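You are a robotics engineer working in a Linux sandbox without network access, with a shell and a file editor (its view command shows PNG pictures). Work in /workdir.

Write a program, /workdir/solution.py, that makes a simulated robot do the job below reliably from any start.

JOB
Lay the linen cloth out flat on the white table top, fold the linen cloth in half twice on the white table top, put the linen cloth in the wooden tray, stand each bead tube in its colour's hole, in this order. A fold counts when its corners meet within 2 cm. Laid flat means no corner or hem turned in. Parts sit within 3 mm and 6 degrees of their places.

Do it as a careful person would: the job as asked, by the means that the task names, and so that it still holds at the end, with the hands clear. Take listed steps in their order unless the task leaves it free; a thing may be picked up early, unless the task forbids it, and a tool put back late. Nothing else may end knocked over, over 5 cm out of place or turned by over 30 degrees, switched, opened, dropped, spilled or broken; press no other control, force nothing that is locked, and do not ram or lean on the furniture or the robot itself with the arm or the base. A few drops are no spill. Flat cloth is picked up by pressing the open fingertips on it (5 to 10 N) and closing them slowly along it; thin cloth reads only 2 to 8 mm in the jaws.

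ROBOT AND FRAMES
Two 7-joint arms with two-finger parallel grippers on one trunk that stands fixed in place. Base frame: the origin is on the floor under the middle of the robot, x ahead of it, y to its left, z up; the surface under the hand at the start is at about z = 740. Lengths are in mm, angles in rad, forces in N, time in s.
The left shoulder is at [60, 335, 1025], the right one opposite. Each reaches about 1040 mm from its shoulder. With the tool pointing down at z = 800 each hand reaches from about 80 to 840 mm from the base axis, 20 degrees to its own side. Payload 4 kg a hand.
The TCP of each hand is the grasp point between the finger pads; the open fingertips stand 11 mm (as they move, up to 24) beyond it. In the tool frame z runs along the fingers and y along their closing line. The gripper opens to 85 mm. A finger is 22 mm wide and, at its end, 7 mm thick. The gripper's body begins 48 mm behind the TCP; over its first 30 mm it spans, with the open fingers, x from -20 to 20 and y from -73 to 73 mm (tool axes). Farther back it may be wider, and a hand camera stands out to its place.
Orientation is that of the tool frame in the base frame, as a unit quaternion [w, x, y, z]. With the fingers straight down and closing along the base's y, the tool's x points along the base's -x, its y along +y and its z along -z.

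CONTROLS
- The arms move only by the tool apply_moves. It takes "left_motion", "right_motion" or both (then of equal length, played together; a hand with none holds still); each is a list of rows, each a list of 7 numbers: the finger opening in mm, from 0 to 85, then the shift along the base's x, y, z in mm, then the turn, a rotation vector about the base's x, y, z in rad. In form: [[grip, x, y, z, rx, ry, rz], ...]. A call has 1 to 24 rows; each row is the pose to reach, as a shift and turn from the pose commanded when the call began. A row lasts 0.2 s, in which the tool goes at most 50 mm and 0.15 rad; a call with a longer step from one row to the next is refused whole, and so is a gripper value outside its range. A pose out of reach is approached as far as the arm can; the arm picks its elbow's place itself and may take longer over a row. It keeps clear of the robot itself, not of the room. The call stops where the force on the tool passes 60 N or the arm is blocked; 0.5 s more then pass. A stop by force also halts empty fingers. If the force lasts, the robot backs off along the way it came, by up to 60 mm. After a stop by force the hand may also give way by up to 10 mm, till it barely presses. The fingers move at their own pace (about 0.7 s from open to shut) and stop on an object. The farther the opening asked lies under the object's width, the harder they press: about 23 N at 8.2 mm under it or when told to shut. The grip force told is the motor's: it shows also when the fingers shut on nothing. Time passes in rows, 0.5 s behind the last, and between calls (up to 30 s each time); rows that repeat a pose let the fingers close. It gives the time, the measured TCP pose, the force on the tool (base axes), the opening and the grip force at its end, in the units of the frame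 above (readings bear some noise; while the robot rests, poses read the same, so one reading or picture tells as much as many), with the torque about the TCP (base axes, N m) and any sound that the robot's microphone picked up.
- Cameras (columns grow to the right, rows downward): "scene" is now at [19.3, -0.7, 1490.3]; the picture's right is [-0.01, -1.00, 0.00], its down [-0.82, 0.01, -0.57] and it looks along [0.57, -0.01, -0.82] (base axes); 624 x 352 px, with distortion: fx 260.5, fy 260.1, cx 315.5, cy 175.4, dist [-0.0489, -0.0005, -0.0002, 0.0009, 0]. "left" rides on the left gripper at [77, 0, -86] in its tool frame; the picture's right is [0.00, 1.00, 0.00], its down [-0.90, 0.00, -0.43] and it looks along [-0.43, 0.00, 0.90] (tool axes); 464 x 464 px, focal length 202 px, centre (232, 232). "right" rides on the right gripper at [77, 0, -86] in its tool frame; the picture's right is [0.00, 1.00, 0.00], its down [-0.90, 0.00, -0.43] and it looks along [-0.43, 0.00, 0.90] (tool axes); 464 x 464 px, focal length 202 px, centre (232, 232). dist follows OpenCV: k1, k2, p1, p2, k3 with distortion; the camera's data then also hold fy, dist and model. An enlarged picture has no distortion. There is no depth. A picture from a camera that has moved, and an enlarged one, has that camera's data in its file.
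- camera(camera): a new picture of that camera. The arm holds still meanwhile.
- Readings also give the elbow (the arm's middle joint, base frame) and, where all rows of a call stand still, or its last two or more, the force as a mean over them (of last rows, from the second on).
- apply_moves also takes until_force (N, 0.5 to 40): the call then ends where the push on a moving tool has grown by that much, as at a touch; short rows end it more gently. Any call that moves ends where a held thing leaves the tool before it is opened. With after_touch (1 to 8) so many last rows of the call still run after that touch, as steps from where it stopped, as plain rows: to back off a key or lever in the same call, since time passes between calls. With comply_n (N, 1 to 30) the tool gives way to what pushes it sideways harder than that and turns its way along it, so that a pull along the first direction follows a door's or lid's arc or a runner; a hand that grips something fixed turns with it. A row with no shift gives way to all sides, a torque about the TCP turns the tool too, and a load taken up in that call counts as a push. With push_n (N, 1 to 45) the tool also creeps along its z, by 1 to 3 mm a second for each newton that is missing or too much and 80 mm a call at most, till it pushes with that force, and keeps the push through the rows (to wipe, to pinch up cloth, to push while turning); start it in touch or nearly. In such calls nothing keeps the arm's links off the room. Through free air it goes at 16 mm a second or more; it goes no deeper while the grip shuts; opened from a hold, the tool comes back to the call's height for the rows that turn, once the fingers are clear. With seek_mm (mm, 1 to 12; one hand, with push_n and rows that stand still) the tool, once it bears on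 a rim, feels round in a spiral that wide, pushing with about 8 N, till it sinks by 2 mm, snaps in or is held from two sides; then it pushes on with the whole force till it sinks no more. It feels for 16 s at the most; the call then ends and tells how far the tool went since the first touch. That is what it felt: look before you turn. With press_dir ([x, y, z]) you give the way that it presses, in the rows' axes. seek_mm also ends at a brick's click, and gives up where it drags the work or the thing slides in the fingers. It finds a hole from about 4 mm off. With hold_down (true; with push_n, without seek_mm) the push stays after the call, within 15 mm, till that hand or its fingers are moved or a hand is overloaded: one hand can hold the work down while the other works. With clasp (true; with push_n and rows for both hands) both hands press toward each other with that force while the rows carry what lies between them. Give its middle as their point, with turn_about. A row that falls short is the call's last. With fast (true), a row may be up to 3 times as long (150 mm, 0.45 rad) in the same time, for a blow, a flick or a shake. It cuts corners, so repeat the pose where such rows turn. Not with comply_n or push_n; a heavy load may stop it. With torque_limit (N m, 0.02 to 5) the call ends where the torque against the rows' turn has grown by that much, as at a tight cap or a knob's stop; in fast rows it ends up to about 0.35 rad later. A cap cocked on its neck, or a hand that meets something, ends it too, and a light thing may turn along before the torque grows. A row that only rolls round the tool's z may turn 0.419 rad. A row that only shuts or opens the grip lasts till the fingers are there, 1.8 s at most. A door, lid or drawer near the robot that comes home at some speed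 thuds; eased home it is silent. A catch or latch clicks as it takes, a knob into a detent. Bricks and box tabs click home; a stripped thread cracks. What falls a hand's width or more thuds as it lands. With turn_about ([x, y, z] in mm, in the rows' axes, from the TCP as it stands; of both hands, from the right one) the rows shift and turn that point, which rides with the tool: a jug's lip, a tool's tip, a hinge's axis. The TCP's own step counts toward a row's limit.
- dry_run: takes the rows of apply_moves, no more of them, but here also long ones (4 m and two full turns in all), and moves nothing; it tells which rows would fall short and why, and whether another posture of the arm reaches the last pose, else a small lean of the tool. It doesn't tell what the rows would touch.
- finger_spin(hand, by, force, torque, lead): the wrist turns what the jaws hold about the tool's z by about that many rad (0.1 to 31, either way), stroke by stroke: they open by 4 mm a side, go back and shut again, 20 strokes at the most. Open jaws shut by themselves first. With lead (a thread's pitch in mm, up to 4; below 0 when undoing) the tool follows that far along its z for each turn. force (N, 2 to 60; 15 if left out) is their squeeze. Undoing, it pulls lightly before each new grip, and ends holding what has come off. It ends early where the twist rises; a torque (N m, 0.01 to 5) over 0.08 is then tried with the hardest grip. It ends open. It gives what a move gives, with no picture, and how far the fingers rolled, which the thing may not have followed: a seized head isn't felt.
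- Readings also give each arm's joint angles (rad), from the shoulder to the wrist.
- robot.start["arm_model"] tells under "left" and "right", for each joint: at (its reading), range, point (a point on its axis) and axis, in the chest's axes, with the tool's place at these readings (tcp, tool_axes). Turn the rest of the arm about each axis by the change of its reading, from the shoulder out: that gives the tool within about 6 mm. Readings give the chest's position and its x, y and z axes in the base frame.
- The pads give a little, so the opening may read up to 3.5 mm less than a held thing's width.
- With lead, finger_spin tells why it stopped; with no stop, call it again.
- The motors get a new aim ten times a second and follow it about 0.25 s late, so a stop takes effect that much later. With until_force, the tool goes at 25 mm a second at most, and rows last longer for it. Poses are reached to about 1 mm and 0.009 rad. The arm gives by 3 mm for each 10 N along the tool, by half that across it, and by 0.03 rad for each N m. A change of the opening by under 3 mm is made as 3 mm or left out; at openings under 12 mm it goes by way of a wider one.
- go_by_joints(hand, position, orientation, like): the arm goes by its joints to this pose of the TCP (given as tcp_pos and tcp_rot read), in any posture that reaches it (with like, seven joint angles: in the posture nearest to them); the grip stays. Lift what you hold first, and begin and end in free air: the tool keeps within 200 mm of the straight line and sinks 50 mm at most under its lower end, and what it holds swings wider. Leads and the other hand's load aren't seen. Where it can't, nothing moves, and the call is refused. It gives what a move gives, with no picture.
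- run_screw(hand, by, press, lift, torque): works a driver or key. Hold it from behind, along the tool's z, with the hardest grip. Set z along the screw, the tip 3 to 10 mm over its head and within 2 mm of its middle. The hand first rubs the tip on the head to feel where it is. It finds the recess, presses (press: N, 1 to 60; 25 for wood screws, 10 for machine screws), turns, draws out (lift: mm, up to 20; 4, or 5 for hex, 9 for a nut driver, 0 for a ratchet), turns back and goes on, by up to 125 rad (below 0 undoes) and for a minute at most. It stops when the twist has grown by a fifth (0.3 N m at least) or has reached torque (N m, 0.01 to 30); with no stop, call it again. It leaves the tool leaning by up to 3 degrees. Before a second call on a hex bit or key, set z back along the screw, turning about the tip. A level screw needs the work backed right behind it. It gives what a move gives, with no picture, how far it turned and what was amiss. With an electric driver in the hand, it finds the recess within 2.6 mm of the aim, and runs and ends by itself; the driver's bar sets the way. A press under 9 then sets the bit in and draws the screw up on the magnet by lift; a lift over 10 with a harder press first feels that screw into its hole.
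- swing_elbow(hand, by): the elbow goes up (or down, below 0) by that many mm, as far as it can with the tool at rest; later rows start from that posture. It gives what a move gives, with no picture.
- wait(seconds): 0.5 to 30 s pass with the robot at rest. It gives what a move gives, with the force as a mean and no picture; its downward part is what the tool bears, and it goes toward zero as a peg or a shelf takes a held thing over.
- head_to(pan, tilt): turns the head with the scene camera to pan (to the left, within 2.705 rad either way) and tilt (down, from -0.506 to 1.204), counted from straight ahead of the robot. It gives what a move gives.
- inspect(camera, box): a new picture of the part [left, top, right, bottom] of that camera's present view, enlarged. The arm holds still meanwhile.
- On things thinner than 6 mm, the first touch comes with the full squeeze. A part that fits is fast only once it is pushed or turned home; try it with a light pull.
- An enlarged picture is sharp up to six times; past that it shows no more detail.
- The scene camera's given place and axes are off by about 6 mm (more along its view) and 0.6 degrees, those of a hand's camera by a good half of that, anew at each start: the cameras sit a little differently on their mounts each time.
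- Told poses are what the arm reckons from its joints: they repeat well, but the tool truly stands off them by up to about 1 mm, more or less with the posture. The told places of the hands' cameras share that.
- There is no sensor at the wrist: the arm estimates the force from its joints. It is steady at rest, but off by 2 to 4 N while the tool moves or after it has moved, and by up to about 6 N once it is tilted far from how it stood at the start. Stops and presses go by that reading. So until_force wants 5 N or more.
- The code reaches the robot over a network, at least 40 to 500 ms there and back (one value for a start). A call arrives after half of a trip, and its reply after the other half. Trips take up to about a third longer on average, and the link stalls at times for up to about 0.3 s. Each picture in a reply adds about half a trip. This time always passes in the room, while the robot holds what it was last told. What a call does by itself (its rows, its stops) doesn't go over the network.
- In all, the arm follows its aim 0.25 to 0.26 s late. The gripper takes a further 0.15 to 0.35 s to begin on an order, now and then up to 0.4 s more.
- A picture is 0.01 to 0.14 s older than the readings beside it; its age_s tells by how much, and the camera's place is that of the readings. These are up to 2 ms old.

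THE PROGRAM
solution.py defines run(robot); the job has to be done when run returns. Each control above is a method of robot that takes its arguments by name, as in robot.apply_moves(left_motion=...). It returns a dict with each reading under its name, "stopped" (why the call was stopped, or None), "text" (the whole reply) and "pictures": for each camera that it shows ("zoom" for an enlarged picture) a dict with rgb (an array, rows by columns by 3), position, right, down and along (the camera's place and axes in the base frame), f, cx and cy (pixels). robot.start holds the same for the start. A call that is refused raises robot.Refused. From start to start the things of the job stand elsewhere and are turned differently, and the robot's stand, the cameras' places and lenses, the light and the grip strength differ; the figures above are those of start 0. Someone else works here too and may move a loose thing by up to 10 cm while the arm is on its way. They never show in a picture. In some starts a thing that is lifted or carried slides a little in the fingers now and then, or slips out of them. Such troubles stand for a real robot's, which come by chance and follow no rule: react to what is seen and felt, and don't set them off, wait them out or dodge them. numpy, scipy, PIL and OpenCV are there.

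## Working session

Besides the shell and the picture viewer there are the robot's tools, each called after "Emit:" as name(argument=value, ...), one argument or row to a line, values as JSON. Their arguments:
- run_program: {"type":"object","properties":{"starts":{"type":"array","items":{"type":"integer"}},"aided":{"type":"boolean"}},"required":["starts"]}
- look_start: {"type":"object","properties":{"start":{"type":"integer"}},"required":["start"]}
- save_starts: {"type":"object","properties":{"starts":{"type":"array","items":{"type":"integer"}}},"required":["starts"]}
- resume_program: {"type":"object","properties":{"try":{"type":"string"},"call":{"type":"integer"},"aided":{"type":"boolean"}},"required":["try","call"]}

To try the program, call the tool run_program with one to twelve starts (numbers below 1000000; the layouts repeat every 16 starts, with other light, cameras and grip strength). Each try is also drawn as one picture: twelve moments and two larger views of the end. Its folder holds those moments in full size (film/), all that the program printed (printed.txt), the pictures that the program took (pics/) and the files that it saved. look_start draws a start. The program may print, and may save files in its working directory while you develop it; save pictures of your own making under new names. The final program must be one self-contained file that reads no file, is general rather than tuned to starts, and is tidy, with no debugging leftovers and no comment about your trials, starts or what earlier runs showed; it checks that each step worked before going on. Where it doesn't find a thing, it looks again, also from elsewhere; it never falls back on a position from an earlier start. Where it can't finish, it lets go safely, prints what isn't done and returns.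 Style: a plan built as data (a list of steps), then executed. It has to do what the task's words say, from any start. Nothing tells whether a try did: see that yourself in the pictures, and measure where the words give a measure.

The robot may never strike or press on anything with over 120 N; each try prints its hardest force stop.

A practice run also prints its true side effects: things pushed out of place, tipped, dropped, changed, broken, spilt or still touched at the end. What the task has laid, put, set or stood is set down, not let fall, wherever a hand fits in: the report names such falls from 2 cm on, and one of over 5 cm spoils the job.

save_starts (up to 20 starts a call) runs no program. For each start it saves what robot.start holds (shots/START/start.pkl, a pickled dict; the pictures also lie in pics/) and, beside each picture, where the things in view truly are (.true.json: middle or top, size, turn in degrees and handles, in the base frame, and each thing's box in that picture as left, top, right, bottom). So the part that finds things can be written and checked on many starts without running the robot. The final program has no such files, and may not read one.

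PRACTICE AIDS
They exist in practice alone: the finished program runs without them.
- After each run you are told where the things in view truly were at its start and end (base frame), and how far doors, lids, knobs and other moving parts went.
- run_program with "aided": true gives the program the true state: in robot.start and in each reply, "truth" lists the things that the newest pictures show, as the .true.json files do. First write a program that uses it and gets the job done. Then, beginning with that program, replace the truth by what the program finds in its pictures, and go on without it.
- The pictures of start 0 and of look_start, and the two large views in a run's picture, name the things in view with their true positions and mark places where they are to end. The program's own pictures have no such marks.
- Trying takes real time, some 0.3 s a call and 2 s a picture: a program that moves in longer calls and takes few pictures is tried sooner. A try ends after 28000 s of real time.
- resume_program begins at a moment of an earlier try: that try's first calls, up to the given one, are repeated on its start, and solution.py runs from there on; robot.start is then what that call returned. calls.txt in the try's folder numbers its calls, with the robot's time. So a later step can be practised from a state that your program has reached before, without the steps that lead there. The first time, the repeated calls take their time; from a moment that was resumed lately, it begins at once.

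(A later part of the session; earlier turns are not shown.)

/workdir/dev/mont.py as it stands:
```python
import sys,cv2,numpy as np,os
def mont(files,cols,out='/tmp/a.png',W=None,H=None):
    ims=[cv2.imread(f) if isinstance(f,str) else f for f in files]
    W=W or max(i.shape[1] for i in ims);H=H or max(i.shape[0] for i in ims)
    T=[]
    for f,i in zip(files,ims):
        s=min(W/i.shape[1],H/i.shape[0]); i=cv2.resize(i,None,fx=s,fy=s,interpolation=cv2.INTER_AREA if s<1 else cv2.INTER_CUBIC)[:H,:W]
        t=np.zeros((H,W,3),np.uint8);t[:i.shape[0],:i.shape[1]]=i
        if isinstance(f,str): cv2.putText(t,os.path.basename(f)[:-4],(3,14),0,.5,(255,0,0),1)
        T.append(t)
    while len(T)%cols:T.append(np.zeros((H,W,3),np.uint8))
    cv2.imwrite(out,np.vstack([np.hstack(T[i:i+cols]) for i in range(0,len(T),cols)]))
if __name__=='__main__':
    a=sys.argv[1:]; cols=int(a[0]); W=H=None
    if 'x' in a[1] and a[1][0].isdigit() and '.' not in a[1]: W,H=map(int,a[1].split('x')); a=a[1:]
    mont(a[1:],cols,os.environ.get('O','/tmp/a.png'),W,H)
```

```bash
cd /workdir; cat src/j_folds.py src/k_tubes.py src/l_plan.py
```

```text
# ---------------------------------------------------------------- folding the cloth
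# Each fold: both hands pinch up a ridge along the fold's line, check that the cloth lies out equally far on
# either side of it, hang it in front of the table, and draw it onto the top over the edge.

RIDGE_OPENING = 62.
RIDGE_HEIGHT = 52.
HANG = (CLOTH_SIDE - RIDGE_OPENING) / 2
EDGE_LAY = ((-50, HANG - 45), (10, 55), (80, 35), (150, 16))       # depth and height of the hands
HALF_SIDE = CLOTH_SIDE / 2


def facing(corners):
    """The way from the near side of a frame into it."""
    return left_of(unit(corners[1] - corners[0]))


def folded_frame(bench, width):
    """The frame of the folded cloth, if it is this wide, half its side deep, and trim."""
    cloth = bench.cloth or look_at_cloth(bench)
    corners = cloth.frame(bench.to_fold)
    sides = np.linalg.norm(np.roll(corners, -1, 0) - corners, axis=1)
    over = sides - (width, HALF_SIDE) * 2
    print("  frame", sides, "fill %.2f" % (cloth.area / polygon_area(corners)), "skew %.1f" % ((corners[2] + corners[3] - corners[0] - corners[1]) / 2 @ left_of(facing(corners))), dists())  #D
    if over.max() > 20 or over.min() < -.1 * width - 8 or abs(cloth.area / polygon_area(corners) - 1) > .07:
        raise Spoiled("the fold is not trim")
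    bench.to_fold = facing(corners)
    return corners


def skirts(bench, pose, inward):
    """How far the cloth lies out to the left and to the right of the ridge, beside the hand that holds it up."""
    ticks, rows = np.arange(40., 150.), np.arange(6., 34., 3.)
    places = pose.tip[:2] + rows[:, None, None] * inward + np.array([1, -1])[:, None, None, None] * ticks[:, None] * left_of(inward)
    view = bench.arms.close_view(pose.hand, at_height(places.reshape(-1, 2), TABLE_Z))
    masks = [cloth_mask(view.sample(at_height(side, TABLE_Z + 2))) for side in places]
    return np.array([np.median((mask * ticks).max(1)) for mask in masks])


def raise_ridge(bench, poses, force, checkers):
    """Pinch up the ridge and hold it taut; gives the poses, and how unevenly the cloth lies out from it."""
    arms = bench.arms
    across = unit((poses[1].tip - poses[0].tip)[:2])
    arms.travel(*map(hover, poses), opening=RIDGE_OPENING)
    if not pinch(bench, poses, RIDGE_OPENING, force):
        return poses, np.inf
    poses = [pose.shifted(-2 * SIDE[pose.hand] * across, TABLE_Z + RIDGE_HEIGHT) for pose in poses]
    arms.move(poses, step=15)
    seen = np.array([skirts(bench, pose, SIDE[pose.hand] * across) for pose in poses if pose.hand in checkers])
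    tent(bench, poses, seen)  #D
    thick = max(map(arms.gap, HANDS)) - 5.5
    return poses, max(np.abs(seen[:, 0] - seen[:, 1]).max(), 1.3 * (seen.max() - 92), 8 + 5 * thick if thick > 0 else 0)


def lay_over_edge(bench, hands_at, middle, swing, across):
    """Lay the ridge's cloth down doubled; hands_at gives the poses for a place, a height and a swing."""
    arms, table = bench.arms, bench.table
    front = table.point(across, EDGE_LAY[0][0])
    aloft = [hands_at(middle + share * (front - middle), HANG + 25, share * swing) for share in np.linspace(0, 1, 7)]
    arms.move(*aloft, aloft[-1], aloft[-1], step=35)
    low = [hands_at(table.point(across, depth), height, swing) for depth, height in EDGE_LAY]
    arms.move(*low, step=22)
    arms.move(*[low[-1]] * 3, opening=30)
    beyond = EDGE_LAY[-1][0] + RIDGE_OPENING / 2
    arms.move(hands_at(table.point(across, beyond + 10), 12, swing), hands_at(table.point(across, beyond + 20), 72, swing), step=15)
    bench.to_fold = table.back


def tolerance(bench, name):
    """How unevenly a ridge may lie: little at first, more after each one that had to be let go."""
    return min(7 + 2 * bench.setbacks[name], 15)


def first_ridge(bench, cloth):
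    """The poses that pinch the flat cloth's middle line at its left and right sides, or None."""
    corners = cloth.frame(bench.table.back)
    ends = (corners[0] + corners[3]) / 2, (corners[1] + corners[2]) / 2
    poses = []
    for hand, end, other in zip(HANDS, ends, ends[::-1]):
        inward = unit(other - end)
        options = pinch_options(bench, hand, end + 18 * inward, bearing(inward), RIDGE_OPENING, 0.)
        if not options:
            return None
        pose = options[0][1]
        poses.append(pose.shifted(np.clip(50 * pose.lean @ inward, -4, 6) * inward))
    return poses if clearance(*poses, RIDGE_OPENING) > 14 else None


def fold_in_half(bench):
    arms, table = bench.arms, bench.table
    poses = bench.cloth and first_ridge(bench, bench.cloth)
    if not poses:
        raise Spoiled("the cloth has to be laid flat again")
    poses, uneven = raise_ridge(bench, poses, 12, HANDS)
    if uneven > tolerance(bench, "first ridge"):
        bench.setbacks["first ridge"] += 1
        arms.move([pose.at(z=TABLE_Z + 14) for pose in poses], step=12)
        press_open(arms, dict.fromkeys(HANDS, np.zeros(2)), RIDGE_OPENING + 10)
        raise Spoiled("the ridge did not run along the cloth's middle")
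    middle = (poses[0].tip + poses[1].tip)[:2] / 2

    def hands_at(place, height, swing):
        return [pose.swung(swing).at(place + turned(pose.tip[:2] - middle, swing), TABLE_Z + height).within() for pose in poses]

    lay_over_edge(bench, hands_at, middle, wrap(bearing(table.right) - bearing(poses[1].tip - poses[0].tip)), bench.lane())
    folded_frame(bench, CLOTH_SIDE)


def close_pair(middle, way, z, span):
    """Both hands close together on a ridge along this way, the left ahead, leaning apart and as the arms' reach asks."""
    def pair(extra):
        return [Pose(hand, at_height(middle + SIDE[hand] * way * span / 2, z), bearing(way), (lean + extra) * way)
                for hand, lean in zip(HANDS, (-.2, .5))]
    return min(map(pair, np.arange(0, .36, .05)), key=lambda poses: max(FULL_REACH - 10, *(pose.reach for pose in poses)))


def second_ridge(bench, corners, reach=FULL_REACH):
    """The poses that pinch the doubled cloth across its middle, at its hems and at its fold, or None."""
    way, hem = facing(corners), (corners[0] + corners[1]) / 2
    first, last = 23., np.clip(((corners[2] + corners[3]) / 2 - hem) @ way - 19, 118, 125)
    poses = close_pair(hem + way * (first + last) / 2, way, TABLE_Z, last - first)
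    return poses if all(pose.reach < reach and bench.has_room(pose, RIDGE_OPENING) for pose in poses) else None


def turn_doubled(bench, corners):
    """Turn and shift the doubled cloth on the table, by its two ends, till both hands can get at its middle."""
    table, middle, moves = bench.table, corners.mean(0), []
    for angle in np.arange(0, 1.6, .13):
        for place in (table.point(across, depth) for across in range(130, 250, 10) for depth in range(110, 190, 10)):
            moved = place + turned(corners - middle, angle)
            if np.all(table.holds(moved, 4)) and bench.tray.distance((moved + np.roll(moved, 1, 0) * [[[0]], [[1]]]) / [[[1]], [[2]]]).min() > 10:
                moves.append((angle + norm(place - middle) / 150, angle, place, moved))
    angle, place = next(((angle, place) for _, angle, place, moved in sorted(moves, key=lambda move: move[0])
                         if second_ridge(bench, moved, FULL_REACH - 12)), (None, None))
    if angle is None:
        raise Spoiled("there is no place where both hands get at the doubled cloth")
    print("  turn %.2f" % angle, table.place(middle), table.place(place))  #D
    shares, paths = np.linspace(0, 1, 7), []
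    for hand, end in zip(HANDS, ((corners[0] + corners[3]) / 2, (corners[1] + corners[2]) / 2)):
        spoke = end - middle - 24 * unit(end - middle)
        places = [middle + share * (place - middle) + turned(spoke * (1 + .03 * share), share * angle) for share in shares]
        options = ([upright(hand, p, TABLE_Z, outward(hand, end) + twist + share * angle).within(700) for p, share in zip(places, shares)]
                   for twist in sorted(np.arange(-2.2, 1.3, .2), key=lambda twist: abs(twist + angle / 2)))
        paths.append(next((path for path in options if all(bench.has_room(pose, 0) for pose in path)), None))
    if None in paths:
        raise Spoiled("there is no room to turn the doubled cloth")
    wipe(bench, *map(list, zip(*paths)), step=10.)
    bench.to_fold = turned(bench.to_fold, angle)


def draw_out_ends(bench, corners):
    """Stroke both ends of the doubled cloth outward, so that it lies at its full length."""
    along = unit(corners[1] - corners[0])
    slack = CLOTH_SIDE - norm(corners[1] + corners[2] - corners[0] - corners[3]) / 2
    for way, hem, fold in ((-along, corners[0], corners[3]), (along, corners[1], corners[2])):
        stroke(bench, .6 * hem + .4 * fold - 30 * way, (slack / 2 + 8) * way)


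def fold_in_half_again(bench):
    arms, table = bench.arms, bench.table
    for _ in range(4):
        corners = folded_frame(bench, CLOTH_SIDE)
        poses = second_ridge(bench, corners)
        if poses is None:
            turn_doubled(bench, corners)
        elif norm(corners[1] + corners[2] - corners[0] - corners[3]) / 2 < CLOTH_SIDE - 8:
            draw_out_ends(bench, corners)
        else:
            break
    else:
        raise Spoiled("the doubled cloth does not lie ready")
    poses, uneven = raise_ridge(bench, poses, 14, ["right"])
    if uneven > tolerance(bench, "second ridge"):
        bench.setbacks["second ridge"] += 1
        low = [pose.at(z=TABLE_Z + 16) for pose in poses]
        arms.move(low, step=12)
        release(arms, low, 50)
        along = unit(corners[1] - corners[0])
        draw_out_ends(bench, corners + 22 * np.array([1, -1, -1, 1])[:, None] * along)
        raise Trouble("the ridge did not run across the cloth's middle")
    way, span = facing(corners), norm(poses[0].tip - poses[1].tip)
    swing = wrap(bearing(-table.right) - bearing(way))

    def hands_at(place, height, swing):
        return [pose.within() for pose in close_pair(place, turned(way, swing), TABLE_Z + height, span)]

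    def strain(across):
        poses = [pose for depth in (0, 70, 130, 190) for pose in hands_at(table.point(across, depth), 12, swing)]
        return sum(norm(pose.lean) + 5 * (not bench.has_room(pose, 30)) for pose in poses) + abs(across - 175) / 500

    across = min(np.arange(100, bench.free_width(230) - 85, 5), key=strain, default=100)
    lay_over_edge(bench, hands_at, (poses[0].tip + poses[1].tip)[:2] / 2, swing, across)
    folded_frame(bench, HALF_SIDE)


# ---------------------------------------------------------------- putting the cloth in the tray

CARRY_OPENING, CARRY_INSET = 58., 22.
CARRY_HEIGHT = TABLE_Z + 168
TRAY_LAY = ((-135, CARRY_HEIGHT), (-135, 841), (-70, 820), (-20, 795), (32, 775), (32, 759))       # along the well, and z


def tray_stations(tray, pose, forward, way):
    """The hand's way into the well, the cloth trailing over the rim."""
    swung = pose.swung(wrap(bearing(way) - bearing(forward)))
    return [swung.at(tray.middle + along * way, z) for along, z in TRAY_LAY]


def choose_carry(bench, corners):
    """The pose that pinches the folded cloth at its last fold, and the way along which it is drawn into the well."""
    tray, forward = bench.tray, left_of(unit(corners[2] - corners[3]))
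    p, options = (corners[2] + corners[3]) / 2 - CARRY_INSET * forward, []
    for way in heading(bearing(tray.to_rack) + np.arange(4) * np.pi / 2).T:
        crowd = sum(np.all(np.abs(turned(tube - tray.middle, -bearing(way)) + (125, 0)) < (70, 105)) for tube in bench.tubes.values())
        for hand in HANDS:
            for yaw in bearing(forward) + np.array([-1, 1]) * np.pi / 2:
                for lean in np.arange(-.6, .61, .05):
                    pose = Pose(hand, at_height(p - np.clip(50 * lean, -8, 8) * -heading(yaw), TABLE_Z), yaw, lean * heading(yaw))
                    stations = tray_stations(tray, pose, forward, way)
                    beyond = max(station.reach for station in stations) - FULL_REACH
                    twists = np.array([pose.twist, stations[0].twist, stations[-1].twist])
                    if pose.reach < FULL_REACH and beyond < 90 and np.abs(twists).max() < 2.25:
                        cost = abs(lean) + max(beyond, 0) / 80 + .15 * np.ptp(twists) + 2 * crowd + .25 * (way @ tray.to_rack < -.5)
                        options.append((cost, pose, way))
    for _, pose, way in sorted(options, key=lambda option: option[0]):
        if bench.has_room(pose, CARRY_OPENING) and bench.has_room(tray_stations(tray, pose, forward, way)[-1].within(), 10):
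            return pose, forward, way
    raise Trouble("no hand gets from the cloth to the tray")


def put_in_tray(bench):
    arms = bench.arms
    pose, forward, way = choose_carry(bench, folded_frame(bench, HALF_SIDE))
    hand = pose.hand
    print("  carry", hand, pose.lean, "twist %.1f" % pose.twist, bench.tray.to_rack @ way)  #D
    arms.park(other_hand(hand))
    arms.travel(hover(pose), opening=CARRY_OPENING)
    if not pinch(bench, [pose], CARRY_OPENING, 12):
        raise Trouble("the pinch came up empty")
    arms.move(pose.at(z=CARRY_HEIGHT).within(), step=25)
    for _ in range(3):
        stations = [station.within() for station in tray_stations(bench.tray, pose, forward, way)]
        arms.move(stations[0], step=30)
        print("  aloft", dists())  #D
        tray = bench.tray_in(arms.view(hand)) or bench.tray_in(arms.close_view("scene", around(bench.tray.rack, RACK_Z, 230)))
        moved = tray and max(norm(tray.middle - bench.tray.middle), norm(tray.rack - bench.tray.rack))
        print("  tray moved", moved)  #D
        if not moved or moved < 8:
            break
        way, bench.tray = turned(way, bearing(tray.to_rack) - bearing(bench.tray.to_rack)), tray
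    arms.move(*stations, step=18)
    press_open(arms, {hand: 20 * way}, 40)
    cloth = look_at_cloth(bench)
    print("  in tray", bench.tray.inside(cloth.outline).min(), cloth.area / HALF_SIDE ** 2, bench.tray.place(cloth.middle), dists(), DEV.truth['linen cloth']['top_z'])  #D
    if bench.tray.inside(cloth.outline).min() < -25:
        raise Spoiled("the cloth does not lie in the tray")


# ---------------------------------------------------------------- the bead tubes

TUBE_HAND = "right"
HOLD_HEIGHT = 44.       # above the tube's foot
CARRY_CLEARANCE = 7.
TUBE_GRIP = 10.


def tube_pose(bench, p, foot_z, lean, opening):
    """A pose that holds a tube standing here, with that lean and with room for the fingers."""
    out = outward(TUBE_HAND, p)
    for twist in sorted(np.arange(-1.4, 1.5, .2), key=abs):
        pose = holding(p, foot_z, out + twist, lean)
        if pose.at(z=850).reach < FULL_REACH + 15 and bench.has_room(pose, opening, 2.):
            return pose
    return None


def holding(p, foot_z, yaw, lean):
    pose = Pose(TUBE_HAND, at_height(p, foot_z + HOLD_HEIGHT), yaw, lean * heading(yaw))
    return replace(pose, tip=pose.tip + 9 * pose.axes[:, 2])


def see_cap(bench, colour, p, z=CAP_Z, half=45.):
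    """Middle of the cap near p, if an upright tube's cap is there at this height."""
    view = bench.arms.close_view(TUBE_HAND, around(p, z, half + 10))
    guess = spot_cap(view, colour, p, half, z=z)
    cap = None if guess is None else measure_cap(view, colour, guess, z)
    print("cap", colour, cap and (cap[0] - p, round(cap[1], 2)))  #D
    return cap[0] if cap and abs(cap[1] - CAP_RADIUS) < 1. else None


def route(bench, start, goal):
    """A way for a tube's foot that keeps low over the open table, as points with their heights."""
    cell = 10.
    grid = np.stack(np.meshgrid(*(np.arange(-20, size + 21, cell) for size in TABLE_SIZE), indexing="ij"), -1)
    places = bench.table.point(grid[..., :1], grid[..., 1:])
    over_well = bench.tray.inside(places) > -18
    floor = np.maximum(bench.top_at(places, 27.), np.where(over_well, RACK_Z, TABLE_Z))
    toll = 1 + (floor - TABLE_Z) / 7 + 6 * over_well + 12 * ~bench.table.holds(places, 22) \
        + 30 * (np.linalg.norm(places - SHOULDER[TUBE_HAND][:2], axis=-1) > max(norm(p - SHOULDER[TUBE_HAND][:2]) for p in (start, goal)) + 25)
    first, last = (np.unravel_index(np.linalg.norm(places - p, axis=-1).argmin(), floor.shape) for p in (start, goal))
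    came_from, queue = {}, [(0., last, last)]
    while first not in came_from:
        cost, here, before = heapq.heappop(queue)
        if here not in came_from:
            came_from[here] = before
            for dx, dy in np.ndindex(3, 3):
                there = (here[0] + dx - 1, here[1] + dy - 1)
                if 0 <= there[0] < floor.shape[0] and 0 <= there[1] < floor.shape[1]:
                    heapq.heappush(queue, (cost + toll[there] * np.hypot(dx - 1, dy - 1), there, here))
    cells = [first]
    while cells[-1] != last:
        cells.append(came_from[cells[-1]])
    points = gaussian_filter1d(np.array([start, *(places[c] for c in cells), goal]), 1, axis=0, mode="nearest")
    points[0], points[-1] = start, goal
    heights = maximum_filter1d([floor[c] for c in (first, *cells, last)], 3) + CARRY_CLEARANCE
    return np.column_stack([points, heights])[sorted({*range(0, len(points), 2), len(points) - 1})]


def pick_tube(bench, colour):
    """Take the standing tube in the fingers; gives where it stands."""
    arms = bench.arms
    tube = bench.tubes.pop(colour, None)
    if tube is None:
        tube = bench.search(partial(bench.tube_in, colour=colour))
    if tube is None:
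        raise Trouble(f"the {colour} tube was not found")
    needs = [level_pose(TUBE_HAND, p, CAP_Z, outward(TUBE_HAND, p)) for p in (tube, bench.tray.hole(colour))]
    if None in needs:
        raise Trouble(f"the {colour} tube is out of reach")
    lean = max(norm(pose.lean) for pose in needs)
    arms.travel(holding(tube, TABLE_Z + 60, outward(TUBE_HAND, tube), lean), opening=60)
    tube = see_cap(bench, colour, tube)
    if tube is None:
        raise Trouble(f"the {colour} tube does not stand where it was seen")
    pose = tube_pose(bench, tube, TABLE_Z, lean, 44) or tube_pose(bench, tube, TABLE_Z, lean + .3, 36)
    if pose is None:
        raise Trouble(f"there is no room for the fingers round the {colour} tube")
    arms.move(*[pose.at(z=CAP_Z + 14)] * 2, opening=44)
    if arms.move(pose, until_force=7):
        raise Trouble(f"the fingers met something beside the {colour} tube")
    arms.grip([TUBE_HAND], TUBE_GRIP)
    if not 16 < arms.gap(TUBE_HAND) < 28:
        raise Trouble(f"the fingers did not get the {colour} tube")
    return tube


def carry_tube(bench, start, goal):
    """Take the held tube, low over the table, to just above the goal."""
    now = bench.arms.pose(TUBE_HAND)
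    lean = norm(now.lean)
    end = tube_pose(bench, goal, HOLE_FLOOR_Z, lean, 34) or holding(goal, HOLE_FLOOR_Z, outward(TUBE_HAND, goal), lean)
    way = route(bench, start, goal)
    twists = np.linspace(now.twist, end.twist, len(way))
    bench.arms.move(*(holding(p, p[2], outward(TUBE_HAND, p) + twist, lean) for p, twist in zip(way, twists)), step=32)


def set_tube_down(bench):
    """Lower the held tube till it stands, and let go of it."""
    arms = bench.arms
    now = arms.pose(TUBE_HAND)
    arms.move(now.at(z=TABLE_Z + HOLD_HEIGHT - 14), step=5, until_force=6)
    arms.grip([TUBE_HAND], 40)
    arms.rise([TUBE_HAND], 60)


def free_spot(bench, near):
    """The nearest place on the table, off the lane, with room all round for the fingers."""
    places = bench.table.point(*np.mgrid[400:TABLE_SIZE[0] - 50:10, 50:TABLE_SIZE[1] - 50:10].reshape(2, -1, 1))
    free = (bench.top_at(places, 55.) == 0) & (bench.tray.distance(places) > 0)
    reach = np.linalg.norm(places - SHOULDER[TUBE_HAND][:2], axis=1)
    return places[np.argmin(np.linalg.norm(places - near, axis=1) + 3 * np.maximum(reach - 690, 0) + 1000 * ~free)]


def clear_lane(bench):
    """Stand the tubes that are in the cloth's way aside. True if there were any."""
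    limit = bench.lane() + CLOTH_SIDE / 2 + 50, 470
    in_way = [colour for colour, tube in bench.tubes.items() if np.all(bench.table.place(tube) < limit)]
    for colour in in_way:
        bench.arms.park("left")
        tube = pick_tube(bench, colour)
        spot = free_spot(bench, tube)
        carry_tube(bench, tube, spot)
        set_tube_down(bench)
        bench.tubes[colour] = spot
    return bool(in_way)


def stand_tube(bench, colour):
    arms = bench.arms
    bench.placed.discard(colour)
    bench.look_over()
    tube = pick_tube(bench, colour)
    for _ in range(3):
        hole = bench.tray.hole(colour)
        carry_tube(bench, tube, hole)
        tube, now = hole, arms.pose(TUBE_HAND)
        ring = find_rings(arms.close_view(TUBE_HAND, around(hole, RACK_Z, 50)), hole, 45).get(colour)
        print("ring", None if ring is None else ring - hole)  #D
        if ring is not None:
            break
        bench.tray = bench.tray_in(arms.view(TUBE_HAND)) or bench.tray_in(arms.view("scene")) or bench.tray
    else:
        raise Trouble(f"the {colour} hole was not seen")
    seated = holding(ring, HOLE_FLOOR_Z, now.yaw, norm(now.lean))
    arms.move(*[hover(seated, RACK_Z - HOLE_FLOOR_Z + 6)] * 2)
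    arms.move(hover(seated, -3), step=5, until_force=6)
    print("down", arms.pose(TUBE_HAND).tip - seated.tip)  #D
    if arms.pose(TUBE_HAND).tip[2] > seated.tip[2] + 12:
        arms.rows({TUBE_HAND: [[TUBE_GRIP, 0, 0, 0, 0, 0, 0]] * 3}, push_n=9, seek_mm=6, press_dir=DOWN, until_force=40)
        print("seek", arms.pose(TUBE_HAND).tip - seated.tip)  #D
    arms.grip([TUBE_HAND], 36)
    arms.rise([TUBE_HAND], 50)
    cap = see_cap(bench, colour, ring, HOLE_FLOOR_Z + TUBE_HEIGHT)
    if cap is None or norm(cap - ring) > 3.5:
        raise Trouble(f"the {colour} tube does not sit in its hole")
    bench.placed.add(colour)


# ---------------------------------------------------------------- the plan

def take_hands_clear(bench):
    for hand in sorted(HANDS, key=lambda hand: -bench.arms.pose(hand).tip[2]):
        try:
            bench.arms.park(hand)
        except Trouble:
            bench.arms.reset(hand)


def recover(bench):
    """Set down what the hands hold and take them clear of the work."""
    arms = bench.arms
    bench.cloth = None
    holds_tube = arms.opening[TUBE_HAND] == TUBE_GRIP and arms.gap(TUBE_HAND) > 16
    for action in (set_tube_down if holds_tube else set_cloth_down, take_hands_clear):
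        for _ in range(2):
            try:
                action(bench)
                break
            except Trouble as trouble:
                print(f"While letting go: {trouble}.")


@dataclass
class Step:
    name: str
    action: Callable
    tries: int = 4


LAY_FLAT = Step("lay the cloth flat", lay_flat, 2)
PLAN = [
    Step("find the white table top", find_the_table, 2),
    Step("calibrate the right hand's camera", partial(calibrate_hand_camera, hand="right")),
    Step("calibrate the head's camera", calibrate_head_camera),
    Step("calibrate the left hand's camera", partial(calibrate_hand_camera, hand="left")),
    Step("measure the table", measure_table),
    LAY_FLAT,
    Step("fold the cloth in half", fold_in_half, 8),
    Step("fold the cloth in half again", fold_in_half_again, 8),
    Step("put the cloth in the tray", put_in_tray),
    *(Step(f"stand the {colour} tube in its hole", partial(stand_tube, colour=colour), 5) for colour in HUES),
    Step("take the hands clear", take_hands_clear),
]


def run(robot):
    bench, index = Bench(robot), 0
    while index < len(PLAN):
        step = PLAN[index]
        try:
            print("STEP", step.name)  #D
            step.action(bench)
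            index += 1
        except Trouble as trouble:
            print(f"Could not {step.name}: {trouble}.")
            recover(bench)
            bench.setbacks[step.name] += 1
            if bench.setbacks[step.name] >= step.tries:
                print("Not done: " + "; ".join(later.name for later in PLAN[index:-1]) + ".")
                return
            if isinstance(trouble, Spoiled):
                index = PLAN.index(LAY_FLAT)
    print("All steps are done.")
```

```bash
cd /workdir; cat dev/mk.sh dev/hook.py dev/b2.sh dev/last.sh dev/mounts.py; cat /tmp/exp.py; cat /tmp/lib.py; ls dev runs | head -100
```

```text
cd /workdir; cat src/[a-z]_*.py dev/hook.py /tmp/mounts.py /tmp/exp.py > solution.py && python3 -m py_compile solution.py

# ======== development hooks
import pickle, sys, traceback
np.set_printoptions(precision=1, suppress=True, linewidth=200, legacy='1.25')
_LOG = open('log.txt', 'w'); _say = print
class Cap(BaseException): pass
class DEV: cap = 1000; n = 0; calls = 0; truth = {}; arms = None; raw = []
def print(*a):
    _LOG.write('[%d %.0fs] ' % (DEV.calls, DEV.arms.reading['clock'] if DEV.arms else 0) + ' '.join(str(x) for x in a) + '\n'); _LOG.flush()
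def _note(o):
    if 'truth' in o:
        DEV.raw = o['truth']
        for t in o['truth']: DEV.truth[t['name'] + ('' if 'centre' in t else ' top')] = t
_call = Arms.call
def _dev_call(self, control, **kw):
    if DEV.arms is None: _note(self.robot.start)
    DEV.arms = self; DEV.calls += 1
    if self.reading['clock'] > DEV.cap: print('CAP'); raise Cap()
    o = _call(self, control, **kw); _note(o)
    if o.get('stopped') and 'until_force' not in kw: print('STOPPED', o['stopped'])
    if control == 'apply_moves' and 'short' in o['text']: print('SHORT', [l for l in o['text'].split('\n') if 'short' in l])
    if control in ('camera', 'inspect'):
        p = o['pictures']['zoom' if control == 'inspect' else kw['camera']]; q = dict(p); DEV.n += 1
        q['rgb'] = cv2.imencode('.png', p['rgb'][..., ::-1])[1]; q['truth'] = DEV.raw; q['camera'] = kw['camera']; q['mount'] = self.mounts[kw['camera']]
        q['read'] = {k: v for k, v in self.reading.items() if k not in ('pictures', 'truth', 'text', 'arm_model')}
        f = sys._getframe(1)
        while f.f_code.co_name in ('view', 'close_view', 'search', '<lambda>', 'find', '<listcomp>'): f = f.f_back
        pickle.dump(q, open('d%03d_%s.pkl' % (DEV.calls, f.f_code.co_name), 'wb'))
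    return o
Arms.call = _dev_call
def true_corners(): return np.array(DEV.truth['linen cloth']['own_corners'])
def attempt(f, *a):
    try: return f(*a)
    except Trouble as e: print('TROUBLE', f.__name__, a[1:], e)
    except Exception: print(traceback.format_exc())
def report(bench, cloth, holds=None, what=None):
    C = true_corners(); T = bench.table
    if not holds:
        print('STATE', 'area', round(cloth.area / CLOTH_SIDE ** 2, 2), 'open', DEV.truth['linen cloth']['lies_open'], (cloth.flaw() or 'FLAT') if cloth.area > .8 * CLOTH_SIDE ** 2 else '', np.round(np.c_[T.place(C), C[:, 2] - 740]).astype(int).tolist())
    else:
        print('  ACT', {None: 'kite', 1: 'away', -1: 'toward'}[what], *['%s c%d@%d a%d l%.2f lean%.1f' % (h.pose.hand[0], np.linalg.norm(C[:, :2] - h.corner.point, axis=1).argmin(), np.linalg.norm(C[:, :2] - h.corner.point, axis=1).min(), h.corner.angle, h.corner.likeness, norm(h.pose.lean)) for h in holds], 'L%d' % norm(holds[0].corner.point - holds[-1].corner.point))
def look_away(b): b.arms.robot.head_to(pan=-2.6, tilt=-.4)
def variant():
    k=int(open('/tmp/count').read()); open('/tmp/count','w').write(str(k+1)); return k
def rel(b):
    C=true_corners(); return np.round(np.c_[b.table.place(C),C[:,2]-740]).astype(int).tolist()
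def dists():
    C=true_corners(); return {'%d%d'%(i,j):int(round(norm(C[i]-C[j]))) for i in range(4) for j in range(i) if norm(C[i]-C[j])<90}
def tent(b,poses,seen):
    m=(poses[0].tip+poses[1].tip)[:2]/2; a=unit(poses[1].tip-poses[0].tip)[:2]; C=true_corners()[:,:2]-m
    print('  tent',[b.arms.gap(h) for h in HANDS],'seen',seen.tolist(),'true',C@left_of(a),C@a)
def quick(robot):
    b=Bench(robot); b.arms.view('scene'); t=DEV.truth['white table top top']; y=np.radians(t['yaw']); back=heading(y+np.pi/2)
    b.table=Table(np.array(t['top'][:2])+340*left_of(back)-312.5*back,back)
    top=np.array(DEV.truth['wooden tray top']['top'][:2]); c=DEV.truth['wooden tray']; mid=np.array(c['centre'][:2])
    u=max((heading(np.radians(c['yaw'])+k*np.pi/2) for k in range(4)),key=lambda u:u@(mid-top)); b.tray=Tray((top+mid-25*u)/2,u); b.to_fold=back
    k=min(MOUNTS,key=lambda k:norm(np.array(k)-b.arms.head['position'])); print('mount key',norm(np.array(k)-b.arms.head['position'])); b.arms.mounts.update({c:np.array(m) for c,m in MOUNTS[k].items()})
    return b
def peek(b,p,hand='left',yaw=None,lean=.9,r=45):
    yaw=outward(hand,p) if yaw is None else yaw
    pose=Pose(hand,at_height(p,750),yaw,lean*heading(yaw)); pose=replace(pose,tip=pose.tip-pose.axes@[40,0,110])
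    b.arms.travel(pose,opening=85,height=820); b.arms.close_view(hand,around(p,750,r))
def snap(b,p=None,r=190):
    b.arms.head=b.arms.head or b.arms.robot.camera(camera='scene')['pictures']['scene']
    b.arms.close_view('scene',around(b.table.point(145,130) if p is None else p,780,r))
    if max(abs(true_corners()[:,2]-740))<500: print('  ',[b.arms.gap(h) for h in HANDS],rel(b))
def verdict(b,tag):
    c=look_at_cloth(b,true_corners()[:,:2].mean(0)*.5+.5*np.array(DEV.truth['linen cloth']['centre'][:2]),150); C=true_corners()
    print('RESULT',tag,'MAX',round(max(norm(x-y) for x in C for y in C)),rel(b),'top',DEV.truth['linen cloth']['top_z']-740,'open',DEV.truth['linen cloth']['lies_open']); return c
_run=run
def run(robot):
    try: (globals().get('exp') or _run)(robot)
    except Cap: pass
    except Exception: print(traceback.format_exc())
sh /workdir/dev/brief.sh $1 'STATE|ACT|TROUBLE|DONE|Error|stroke|Could|CAP' 60 | sed -E 's/ l[01]\.[0-9]+//g; s/ lean[0-9.]*//g; s/stroke [^|]*\|/s/g; s/ L[0-9]*\|/|/g; s/ l\|/|/g; s/ lea?\|/|/g'
# last.sh N cols WxH pattern : logs and pictures of the last N runs
cd /workdir; R=$(ls -d runs/* | tail -$1); for r in $R; do echo "== $r"; grep -E "${5:-.}" $r/log.txt | cut -c1-200; done
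python3 dev/view.py $2 $3 $(for r in $R; do ls $r/d*.pkl | grep -E "$4"; done)
# mounts.py RUN_startN ... -> writes /tmp/mounts.py : MOUNTS = {clock-free key: mounts}
import sys,glob,pickle,numpy as np
out={}
for d in sys.argv[1:]:
    m={}
    for f in sorted(glob.glob(f'/workdir/runs/{d}/d*.pkl')):
        q=pickle.load(open(f,'rb'))
        if np.any(q['mount']): m[q['camera']]=np.round(q['mount'],5).tolist()
        for t in q['truth']:
            if t['name']=='bead tube' and 'key' not in m and 'find_the_table' in f: m['key']=None
    first=pickle.load(open(sorted(glob.glob(f'/workdir/runs/{d}/d*.pkl'))[0],'rb'))
    m.pop('key',None)
    out[tuple(np.round(first['position'],1).tolist())]=m
open('/tmp/mounts.py','w').write('MOUNTS='+repr(out)+'\n')
print(out)
def set_ridge(g):
    G=globals(); G['RIDGE_OPENING']=g; G['HANG']=(CLOTH_SIDE-g)/2; G['EDGE_LAY']=((-50, HANG - 45), (10, 55), (80, 35), (150+(62-g)/2, 16))
def iron(b,pin,start,end,hand='right',force=3,opening=1):
    a=b.arms; o=other_hand(hand); way=unit(end-start)
    P=upright(o,pin,TABLE_Z,outward(o,pin)).within(700); Q=pinch_options(b,hand,start,bearing(way)+np.pi/2,0,1.5)[0][1]
    P,Q=apart([P,Q],10)
    a.move(*a.way_to([hover(P),hover(Q)],820.),[skim(P,3.),skim(Q,3.)],opening=opening)
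    a.rows({o:[[opening,0,0,0,0,0,0]]*5},push_n=12,press_dir=DOWN,hold_down=True)
    w=[[Q]]*4+poses_between([Q],[Q.at(end)],8,.14)
    a.rows(a.rows_along(w,None),push_n=force,press_dir=DOWN); print('force',a.reading[hand+'_ft_force'],a.reading[o+'_ft_force'])
    a.rise([hand,o],50)
def exp(robot):
    k=variant(); b=quick(robot); b.look_over(); c=look_at_cloth(b); G=globals()
    G['CARRY_OPENING'],G['CARRY_INSET']=((58.,22.),(42.,11.))[k]
    plain=pinch
    def p2(b,poses,o,f):
        r=plain(b,poses,o,f); b.arms.close_view(poses[0].hand,around(poses[0].tip,760,80)); b.arms.close_view('scene',around(poses[0].tip,760,130)); print(rel(b)); return r
    G['pinch']=p2
    po=press_open
    def p3(a,w,o):
        a.close_view('right',around(b.tray.middle,750,100)); print('before release',dists(),b.tray.place(true_corners()).tolist()); po(a,w,o)
    G['press_open']=p3
    attempt(put_in_tray,b); print(b.tray.place(true_corners()).tolist())
def set_ridge(g):
    G=globals(); G['RIDGE_OPENING']=g; G['HANG']=(CLOTH_SIDE-g)/2; G['EDGE_LAY']=((-50, HANG - 45), (10, 55), (80, 35), (150+(62-g)/2, 16))
def iron(b,pin,start,end,hand='right',force=3,opening=1):
    a=b.arms; o=other_hand(hand); way=unit(end-start)
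    P=upright(o,pin,TABLE_Z,outward(o,pin)).within(700); Q=pinch_options(b,hand,start,bearing(way)+np.pi/2,0,1.5)[0][1]
    P,Q=apart([P,Q],10)
    a.move(*a.way_to([hover(P),hover(Q)],820.),[skim(P,3.),skim(Q,3.)],opening=opening)
    a.rows({o:[[opening,0,0,0,0,0,0]]*5},push_n=12,press_dir=DOWN,hold_down=True)
    w=[[Q]]*4+poses_between([Q],[Q.at(end)],8,.14)
    a.rows(a.rows_along(w,None),push_n=force,press_dir=DOWN); print('force',a.reading[hand+'_ft_force'],a.reading[o+'_ft_force'])
    a.rise([hand,o],50)
dev:
b2.sh
base.py
brief.sh
common.py
hook.py
kin.py
last.sh
layouts.py
load.py
mk.sh
mont.py
mot.py
mounts.py
plan_test.py
states.py
traymove.py
view.py
vis.py

runs:
002_start4
003_start4
004_start0
004_start1
004_start3
004_start6
004_start7
004_start8
005_start3
005_start4
005_start7
006_start3
006_start4
006_start7
007_start103
007_start119
007_start23
007_start39
007_start55
007_start7
007_start71
007_start87
008_start23
008_start39
008_start55
008_start7
008_start71
008_start87
009_start103
009_start119
009_start23
009_start39
009_start55
009_start7
009_start71
009_start87
010_start119
010_start23
010_start39
010_start7
010_start71
010_start87
011_start119
011_start23
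011_start39
011_start7
011_start71
012_start119
013_start103
013_start119
013_start135
013_start23
013_start39
013_start7
013_start71
013_start87
014_start103
014_start119
014_start135
014_start151
014_start167
014_start183
014_start23
014_start39
014_start55
014_start7
014_start71
014_start87
015_start103
015_start119
015_start151
015_start167
015_start23
015_start55
015_start7
015_start71
015_start87
016_start0
016_start1
```

```bash
cd /workdir; sh dev/b2.sh 044 | cut -c1-1500; cat dev/brief.sh; cat dev/states.py; cat dev/view.py
```

```text
== 16: -> 0.34  |away l c0@6 a87 r c3@1 a89|-> 0.59  |toward l c2@2 a86 r c3@1 a82|-> 0.87  |ss-> 0.9  |ss-> 0.92  |s-> 0.91  |toward l c2@0 a86 r c3@2 a86|-> 0.89  |ss-> 0.93  |ss-> 0.94  |toward l c2@1 a87 r c3@2 a83|-> 0.94 FLAT |-> 0.49  |-> 0.5  |sCould not fold the cloth in half again: the right hand fell |-> 0.4  |Could not fold the cloth in half again: the fold is not trim|-> 0.4  |toward l c2@0 a86 r c3@2 a87|-> 0.91  |ssss-> 0.97 FLAT |Could not fold the cloth in half: the ridge did not run alon|-> 0.78  |toward l c2@1 a86 r c3@2 a86|CAP|
== 17: -> 0.31  |-> 0.31  |away l c0@36 a87 r c3@1 a93|-> 0.6  |away l c3@1 a90 r c2@2 a88|-> 0.85  |away l c2@0 a82 r c1@2 a85|-> 0.98 a corner is turned in |sss-> 0.97 FLAT |Could not fold the cloth in half: the ridge did not run alon|-> 0.87  |ssss-> 0.89  |ssss-> 0.89  |away l c2@3 a83 r c1@0 a86|-> 0.96 FLAT |Could not fold the cloth in half: the ridge did not run alon|-> 0.79  |away l c2@1 a80 r c1@0 a99|-> 0.93  |ssss-> 0.94 FLAT |ssss-> 0.95 FLAT |ssss-> 0.95 FLAT |ssss-> 0.95 FLAT |ssssCAP|
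== 18: -> 0.27  |away l c0@23 a124 r c3@2 a95|-> 0.46  |toward l c2@1 a86 r c3@2 a95|-> 0.65  |toward l c2@0 a92 r c3@39 a73|-> 0.7  |toward l c2@0 a89 r c3@22 a78|-> 0.71  |toward l c2@0 a96 r c3@15 a42|-> 0.7  |away l c2@0 a92 r c1@5 a94|-> 0.88  |sss-> 0.93  |sss-> 0.93  |toward l c0@1 a87 r c1@2 a87|-> 0.95  |toward l c1@2 a84 r c2@0 a88|-> 0.94  |away l c0@1 a91 r c3@24 a145|-> 0.94  |toward l c1@1 a80 r c2@1 a82|-> 0.94  |ssss-> 0.94  |away l c0@1 a82 r c3@15 a116|-> 0.95  |sssCAP|
== 19: -> 0.23  |kite l c2@2 a82|-> 0.25  |away l c3@64 a86 r c2@0 a85|-> 0.65  |toward l c0@1 a89 r c1@0 a93|-> 0.96 FLAT |-> 0.49  |ssCould not fold the cloth in half again: the ridge did not ru|-> 0.45  |ss-> 0.49  |-> 0.27  |-> 0.24  |
== 20: -> 0.23  |kite l c2@2 a83|-> 0.32  |toward l c1@78 a93 r c0@2 a99|-> 0.5  |toward l c1@50 a157 r c3@2 a86|-> 0.45  |toward l c1@2 a91 r c3@65 a134|-> 0.4  |kite l c0@1 a88|-> 0.26  |shake left [178.  236.3]|-> 0.24  |away l c3@53 a90 r c2@98 a85|TROUBLE what was held has left the fingers|-> 0.26  |toward l c0@0 a88 r c2@97 a105|-> 0.45  |away l c0@1 a86 r c1@38 a122|-> 0.9  |sss-> 0.91  |sss-> 0.94  |sss-> 0.94  |toward l c3@2 a92 r c2@0 a89|TROUBLE a move was stopped: stopped in row 9 (left hand): th|-> 0.88  |sss-> 0.92  |toward l c3@2 a82 r c2@0 a83|-> 0.93  |away l c3@2 a85 r c0@2 a89|CAP|
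== 21: -> 0.26  |toward l c0@56 a94 r c2@0 a90|-> 0.42  |away l c3@3 a93 r c2@11 a56|-> 0.85  |ssss-> 0.89  |sss-> 0.9  |toward l c0@1 a86 r c1@0 a93|-> 0.96 FLAT |Could not fold the cloth in half: the ridge did not run alon|-> 0.71  |away l c3@2 a93 r c2@1 a84|-> 0.72  |toward l c0@40 a97 r c1@2 a91|-> 0.74  |away l c2@0 a80 r c1@0 a81|TROUBLE a move was stopped: stopped in row 1 (left hand): th|-> 0.74  |away l c0@30 a101 r c3@4 a83|-> 0.67  |toward l c2@24 a95 r c3@3 a74|-> 0.83  |toward l c2@6 a72 r c3@6 a70|-> 0.83  |toward l c3@4 a78 r c0@37 a101|-> 0.83  |away l c3@1 a84 r c2@2 a93|-> 0.81  |away l c2@6 a37 r c1@1 a93|CAP|
== 22: -> 0.23  |kite l c3@36 a88|-> 0.44  |away l c3@54 a90 r c0@108 a109|-> 0.59  |toward l c2@0 a84 r c1@41 a127|-> 0.82  |ssss-> 0.94  |away l c3@2 a100 r c0@3 a88|-> 0.86  |away l c2@25 a88 r c3@2 a96|TROUBLE what was held has left the fingers|-> 0.79  |away l c0@0 a74 r c1@12 a114|-> 0.92  |sss-> 0.95  |ssss-> 0.98 FLAT |-> 0.52  |Could not fold the cloth in half again: the left hand fell s|-> 0.52  |Could not fold the cloth in half again: the left hand fell s|-> 0.52  |Could not fold the cloth in half again: the left hand fell s|-> 0.52  |Could not fold the cloth in half again: the left hand fell s|-> 0.52  |Could not fold the cloth in half again: the left hand fell s|-> 0.52  |Could not fold the cloth in half again: the left hand fell s|-> 0.52  |Could not fold the cloth in half again: the left hand fell s|-> 0.52  |Could not fold the cloth in half again: the left hand fell s|
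== 24: -> 0.27  |away l c3@1 a91 r c2@0 a89|-> 0.7  |away l c2@8 a82 r c1@1 a93|-> 0.84  |away l c1@1 a48 r c0@2 a89|-> 0.83  |away l c2@1 a89 r c1@2 a95|-> 0.94  |ssss-> 0.97 a corner is turned in |sss-> 0.98 a corner is turned in |toward l c3@0 a92 r c0@2 a86|-> 0.91  |away l c3@1 a89 r c2@3 a93|-> 0.94  |sss-> 0.96  |sss-> 0.97 FLAT |ss-> 0.97 FLAT |-> 0.47  |Could not fold the cloth in half again: the left hand fell s|-> 0.47  |Could not fold the cloth in half again: the left hand fell s|-> 0.47  |Could not fold the cloth in half again: the left hand fell s|-> 0.47  |Could not fold the cloth in half again: the left hand fell s|-> 0.47  |Could not fold the cloth in half again: the left hand fell s|-> 0.47  |Could not fold the cloth in half again: the left hand fell s|-> 0.47  |Could not fold the cloth in half again: the left hand fell s|-> 0.47  |Could not fold the cloth in half again: the left hand fell s|
== 26: -> 0.29  |toward l c0@39 a95 r c2@51 a91|-> 0.51  |away l c3@2 a92 r c2@48 a62|TROUBLE the pinch came up empty|-> 0.49  |toward l c0@9 a86 r c2@16 a145|-> 0.45  |kite l c3@2 a80|TROUBLE the pinch came up empty|-> 0.46  |shake left [76.1 70.2]|-> 0.27  |kite l c3@11 a109|-> 0.46  |away l c3@13 a82 r c1@27 a159|-> 0.43  |toward l c3@12 a70 r c0@1 a89|-> 0.43  |kite l c0@0 a86|-> 0.22  |shake left [165.7 291.2]|-> 0.23  |kite l c1@1 a102|-> 0.36  |away l c3@42 a141 r c1@13 a84|-> 0.51  |toward l c3@12 a99 r c0@2 a87|-> 0.85  |away l c1@8 a86 r c0@0 a90|-> 0.95 FLAT |-> 0.46  |CAP|
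== 28: -> 0.28  |toward l c0@3 a87 r c2@0 a90|-> 0.38  |away l c3@52 a94 r c2@21 a158|-> 0.67  |toward l c0@55 a103 r c1@1 a92|-> 0.68  |away l c2@2 a89 r c1@0 a86|-> 0.86  |toward l c2@2 a92 r c3@16 a100|-> 0.81  |away l c2@2 a80 r c1@4 a86|-> 0.86  |ssss-> 0.87  |away l c1@2 a89 r c0@39 a88|TROUBLE the left hand fell short of its aim|Could not lay the cloth flat: the cloth was not found.|-> 0.32  |away l c0@32 a50 r c2@3 a78|-> 0.29  |toward l c0@45 a81 r c3@79 a99|-> 0.34  |kite l c3@58 a85|-> 0.29  |shake left [197.2 276.2]|-> 0.24  |away l c2@3 a23 r c0@89 a85|-> 0.45  |away l c2@3 a40 r c0@21 a69|-> 0.44  |toward l c3@0 a123 r c0@24 a84|CAP|
== 29: -> 0.24  |-> 0.24  |toward l c0@42 a83 r c2@1 a84|-> 0.41  |away l c3@2 a93 r c2@2 a41|TROUBLE the corner is not where it was|-> 0.41  |away l c3@2 a93 r c2@3 a25|-> 0.85  |ssss-> 0.96 FLAT |-> 0.46  |-> 0.47  |-> 0.26  |-> 0.25  |
== 30: -> 0.24  |kite l c3@2 a87|-> 0.35  |away l c3@16 a73 r c0@60 a121|-> 0.47  |toward l c3@0 a90 r c0@1 a81|-> 0.78  |away l c1@8 a99 r c0@1 a90|TROUBLE the pinch came up empty|-> 0.75  |away l c1@8 a68 r c0@11 a44|-> 0.89  |ssss-> 0.97 FLAT |ssss-> 0.97 FLAT |-> 0.48  |ssCould not fold the cloth in half again: the ridge did not ru|-> 0.46  |ss-> 0.48  |ssCould not fold the cloth in half again: the ridge did not ru|-> 0.48  |ssCould not fold the cloth in half again: the ridge did not ru|-> 0.49  |ssCould not fold the cloth in half again: the ridge did not ru|-> 0.47  |ss-> 0.49  |CAP|
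# brief.sh RUN [pattern]
for d in $(ls -d /workdir/runs/$1_start* | sort -t t -k3 -n); do echo "== ${d##*start}: $(grep -E "${2:-.}" $d/log.txt | sed -E 's/^\[([0-9]+) [0-9]+s\] +//; s/\[\[.*//; s/it is not spread out//; s/STATE +area [0-9.]+ open/->/; s/ACT //; s/ lean0.0//g' | cut -c1-${3:-110} | tr '\n' '|')"; done
# states.py RUN start...  -> montage of look_at_cloth pictures, one row per start
import sys,glob
sys.path.insert(0,'/workdir/dev')
from view import marked
from mont import mont
import numpy as np
run=sys.argv[1]; pat=sys.argv[2]; cols=int(sys.argv[3]); sz=int(sys.argv[4]); ims=[]
for s in sys.argv[5:]:
    fs=sorted(glob.glob(f'/workdir/runs/{run}_start{s}/d*_{pat}.pkl'))[-cols:]
    row=[marked(f,f's{s} '+f.split('/')[-1][1:4]) for f in fs]
    ims+=row+[np.zeros((10,10,3),np.uint8)]*(cols-len(row))
mont(ims,cols,'/tmp/a.png',sz,sz)
import pickle,glob,cv2,numpy as np,sys,os
sys.path.insert(0,'/workdir/dev')
from base import project
from mont import mont
def load(f):
    p=pickle.load(open(f,'rb')); p['bgr']=cv2.imdecode(p['rgb'],1); p['rgb']=p['bgr'][...,::-1].copy(); return p
def corners(p):
    c=[t for t in (p.get('truth') or []) if t['name']=='linen cloth']
    return np.array(c[0]['own_corners']) if c else None
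def marked(f,lab=None):
    p=load(f); im=p['bgr'].copy(); C=corners(p)
    if C is not None:
        for i,u in enumerate(project(p,C)):
            if np.abs(u).max()<5000:
                cv2.circle(im,(int(u[0]),int(u[1])),7,(0,255,0),1); cv2.putText(im,str(i),(int(u[0])+7,int(u[1])),0,.5,(0,200,0),1)
    cv2.putText(im,lab or (f.split('/')[-2][-7:]+' '+os.path.basename(f)[1:-4]),(3,16),0,.6,(255,80,0),2)
    return im
if __name__=='__main__':
    a=sys.argv[1:]; W,H=map(int,a[1].split('x'))
    mont([marked(f) for f in a[2:]],int(a[0]),os.environ.get('O','/tmp/a.png'),W,H)
```

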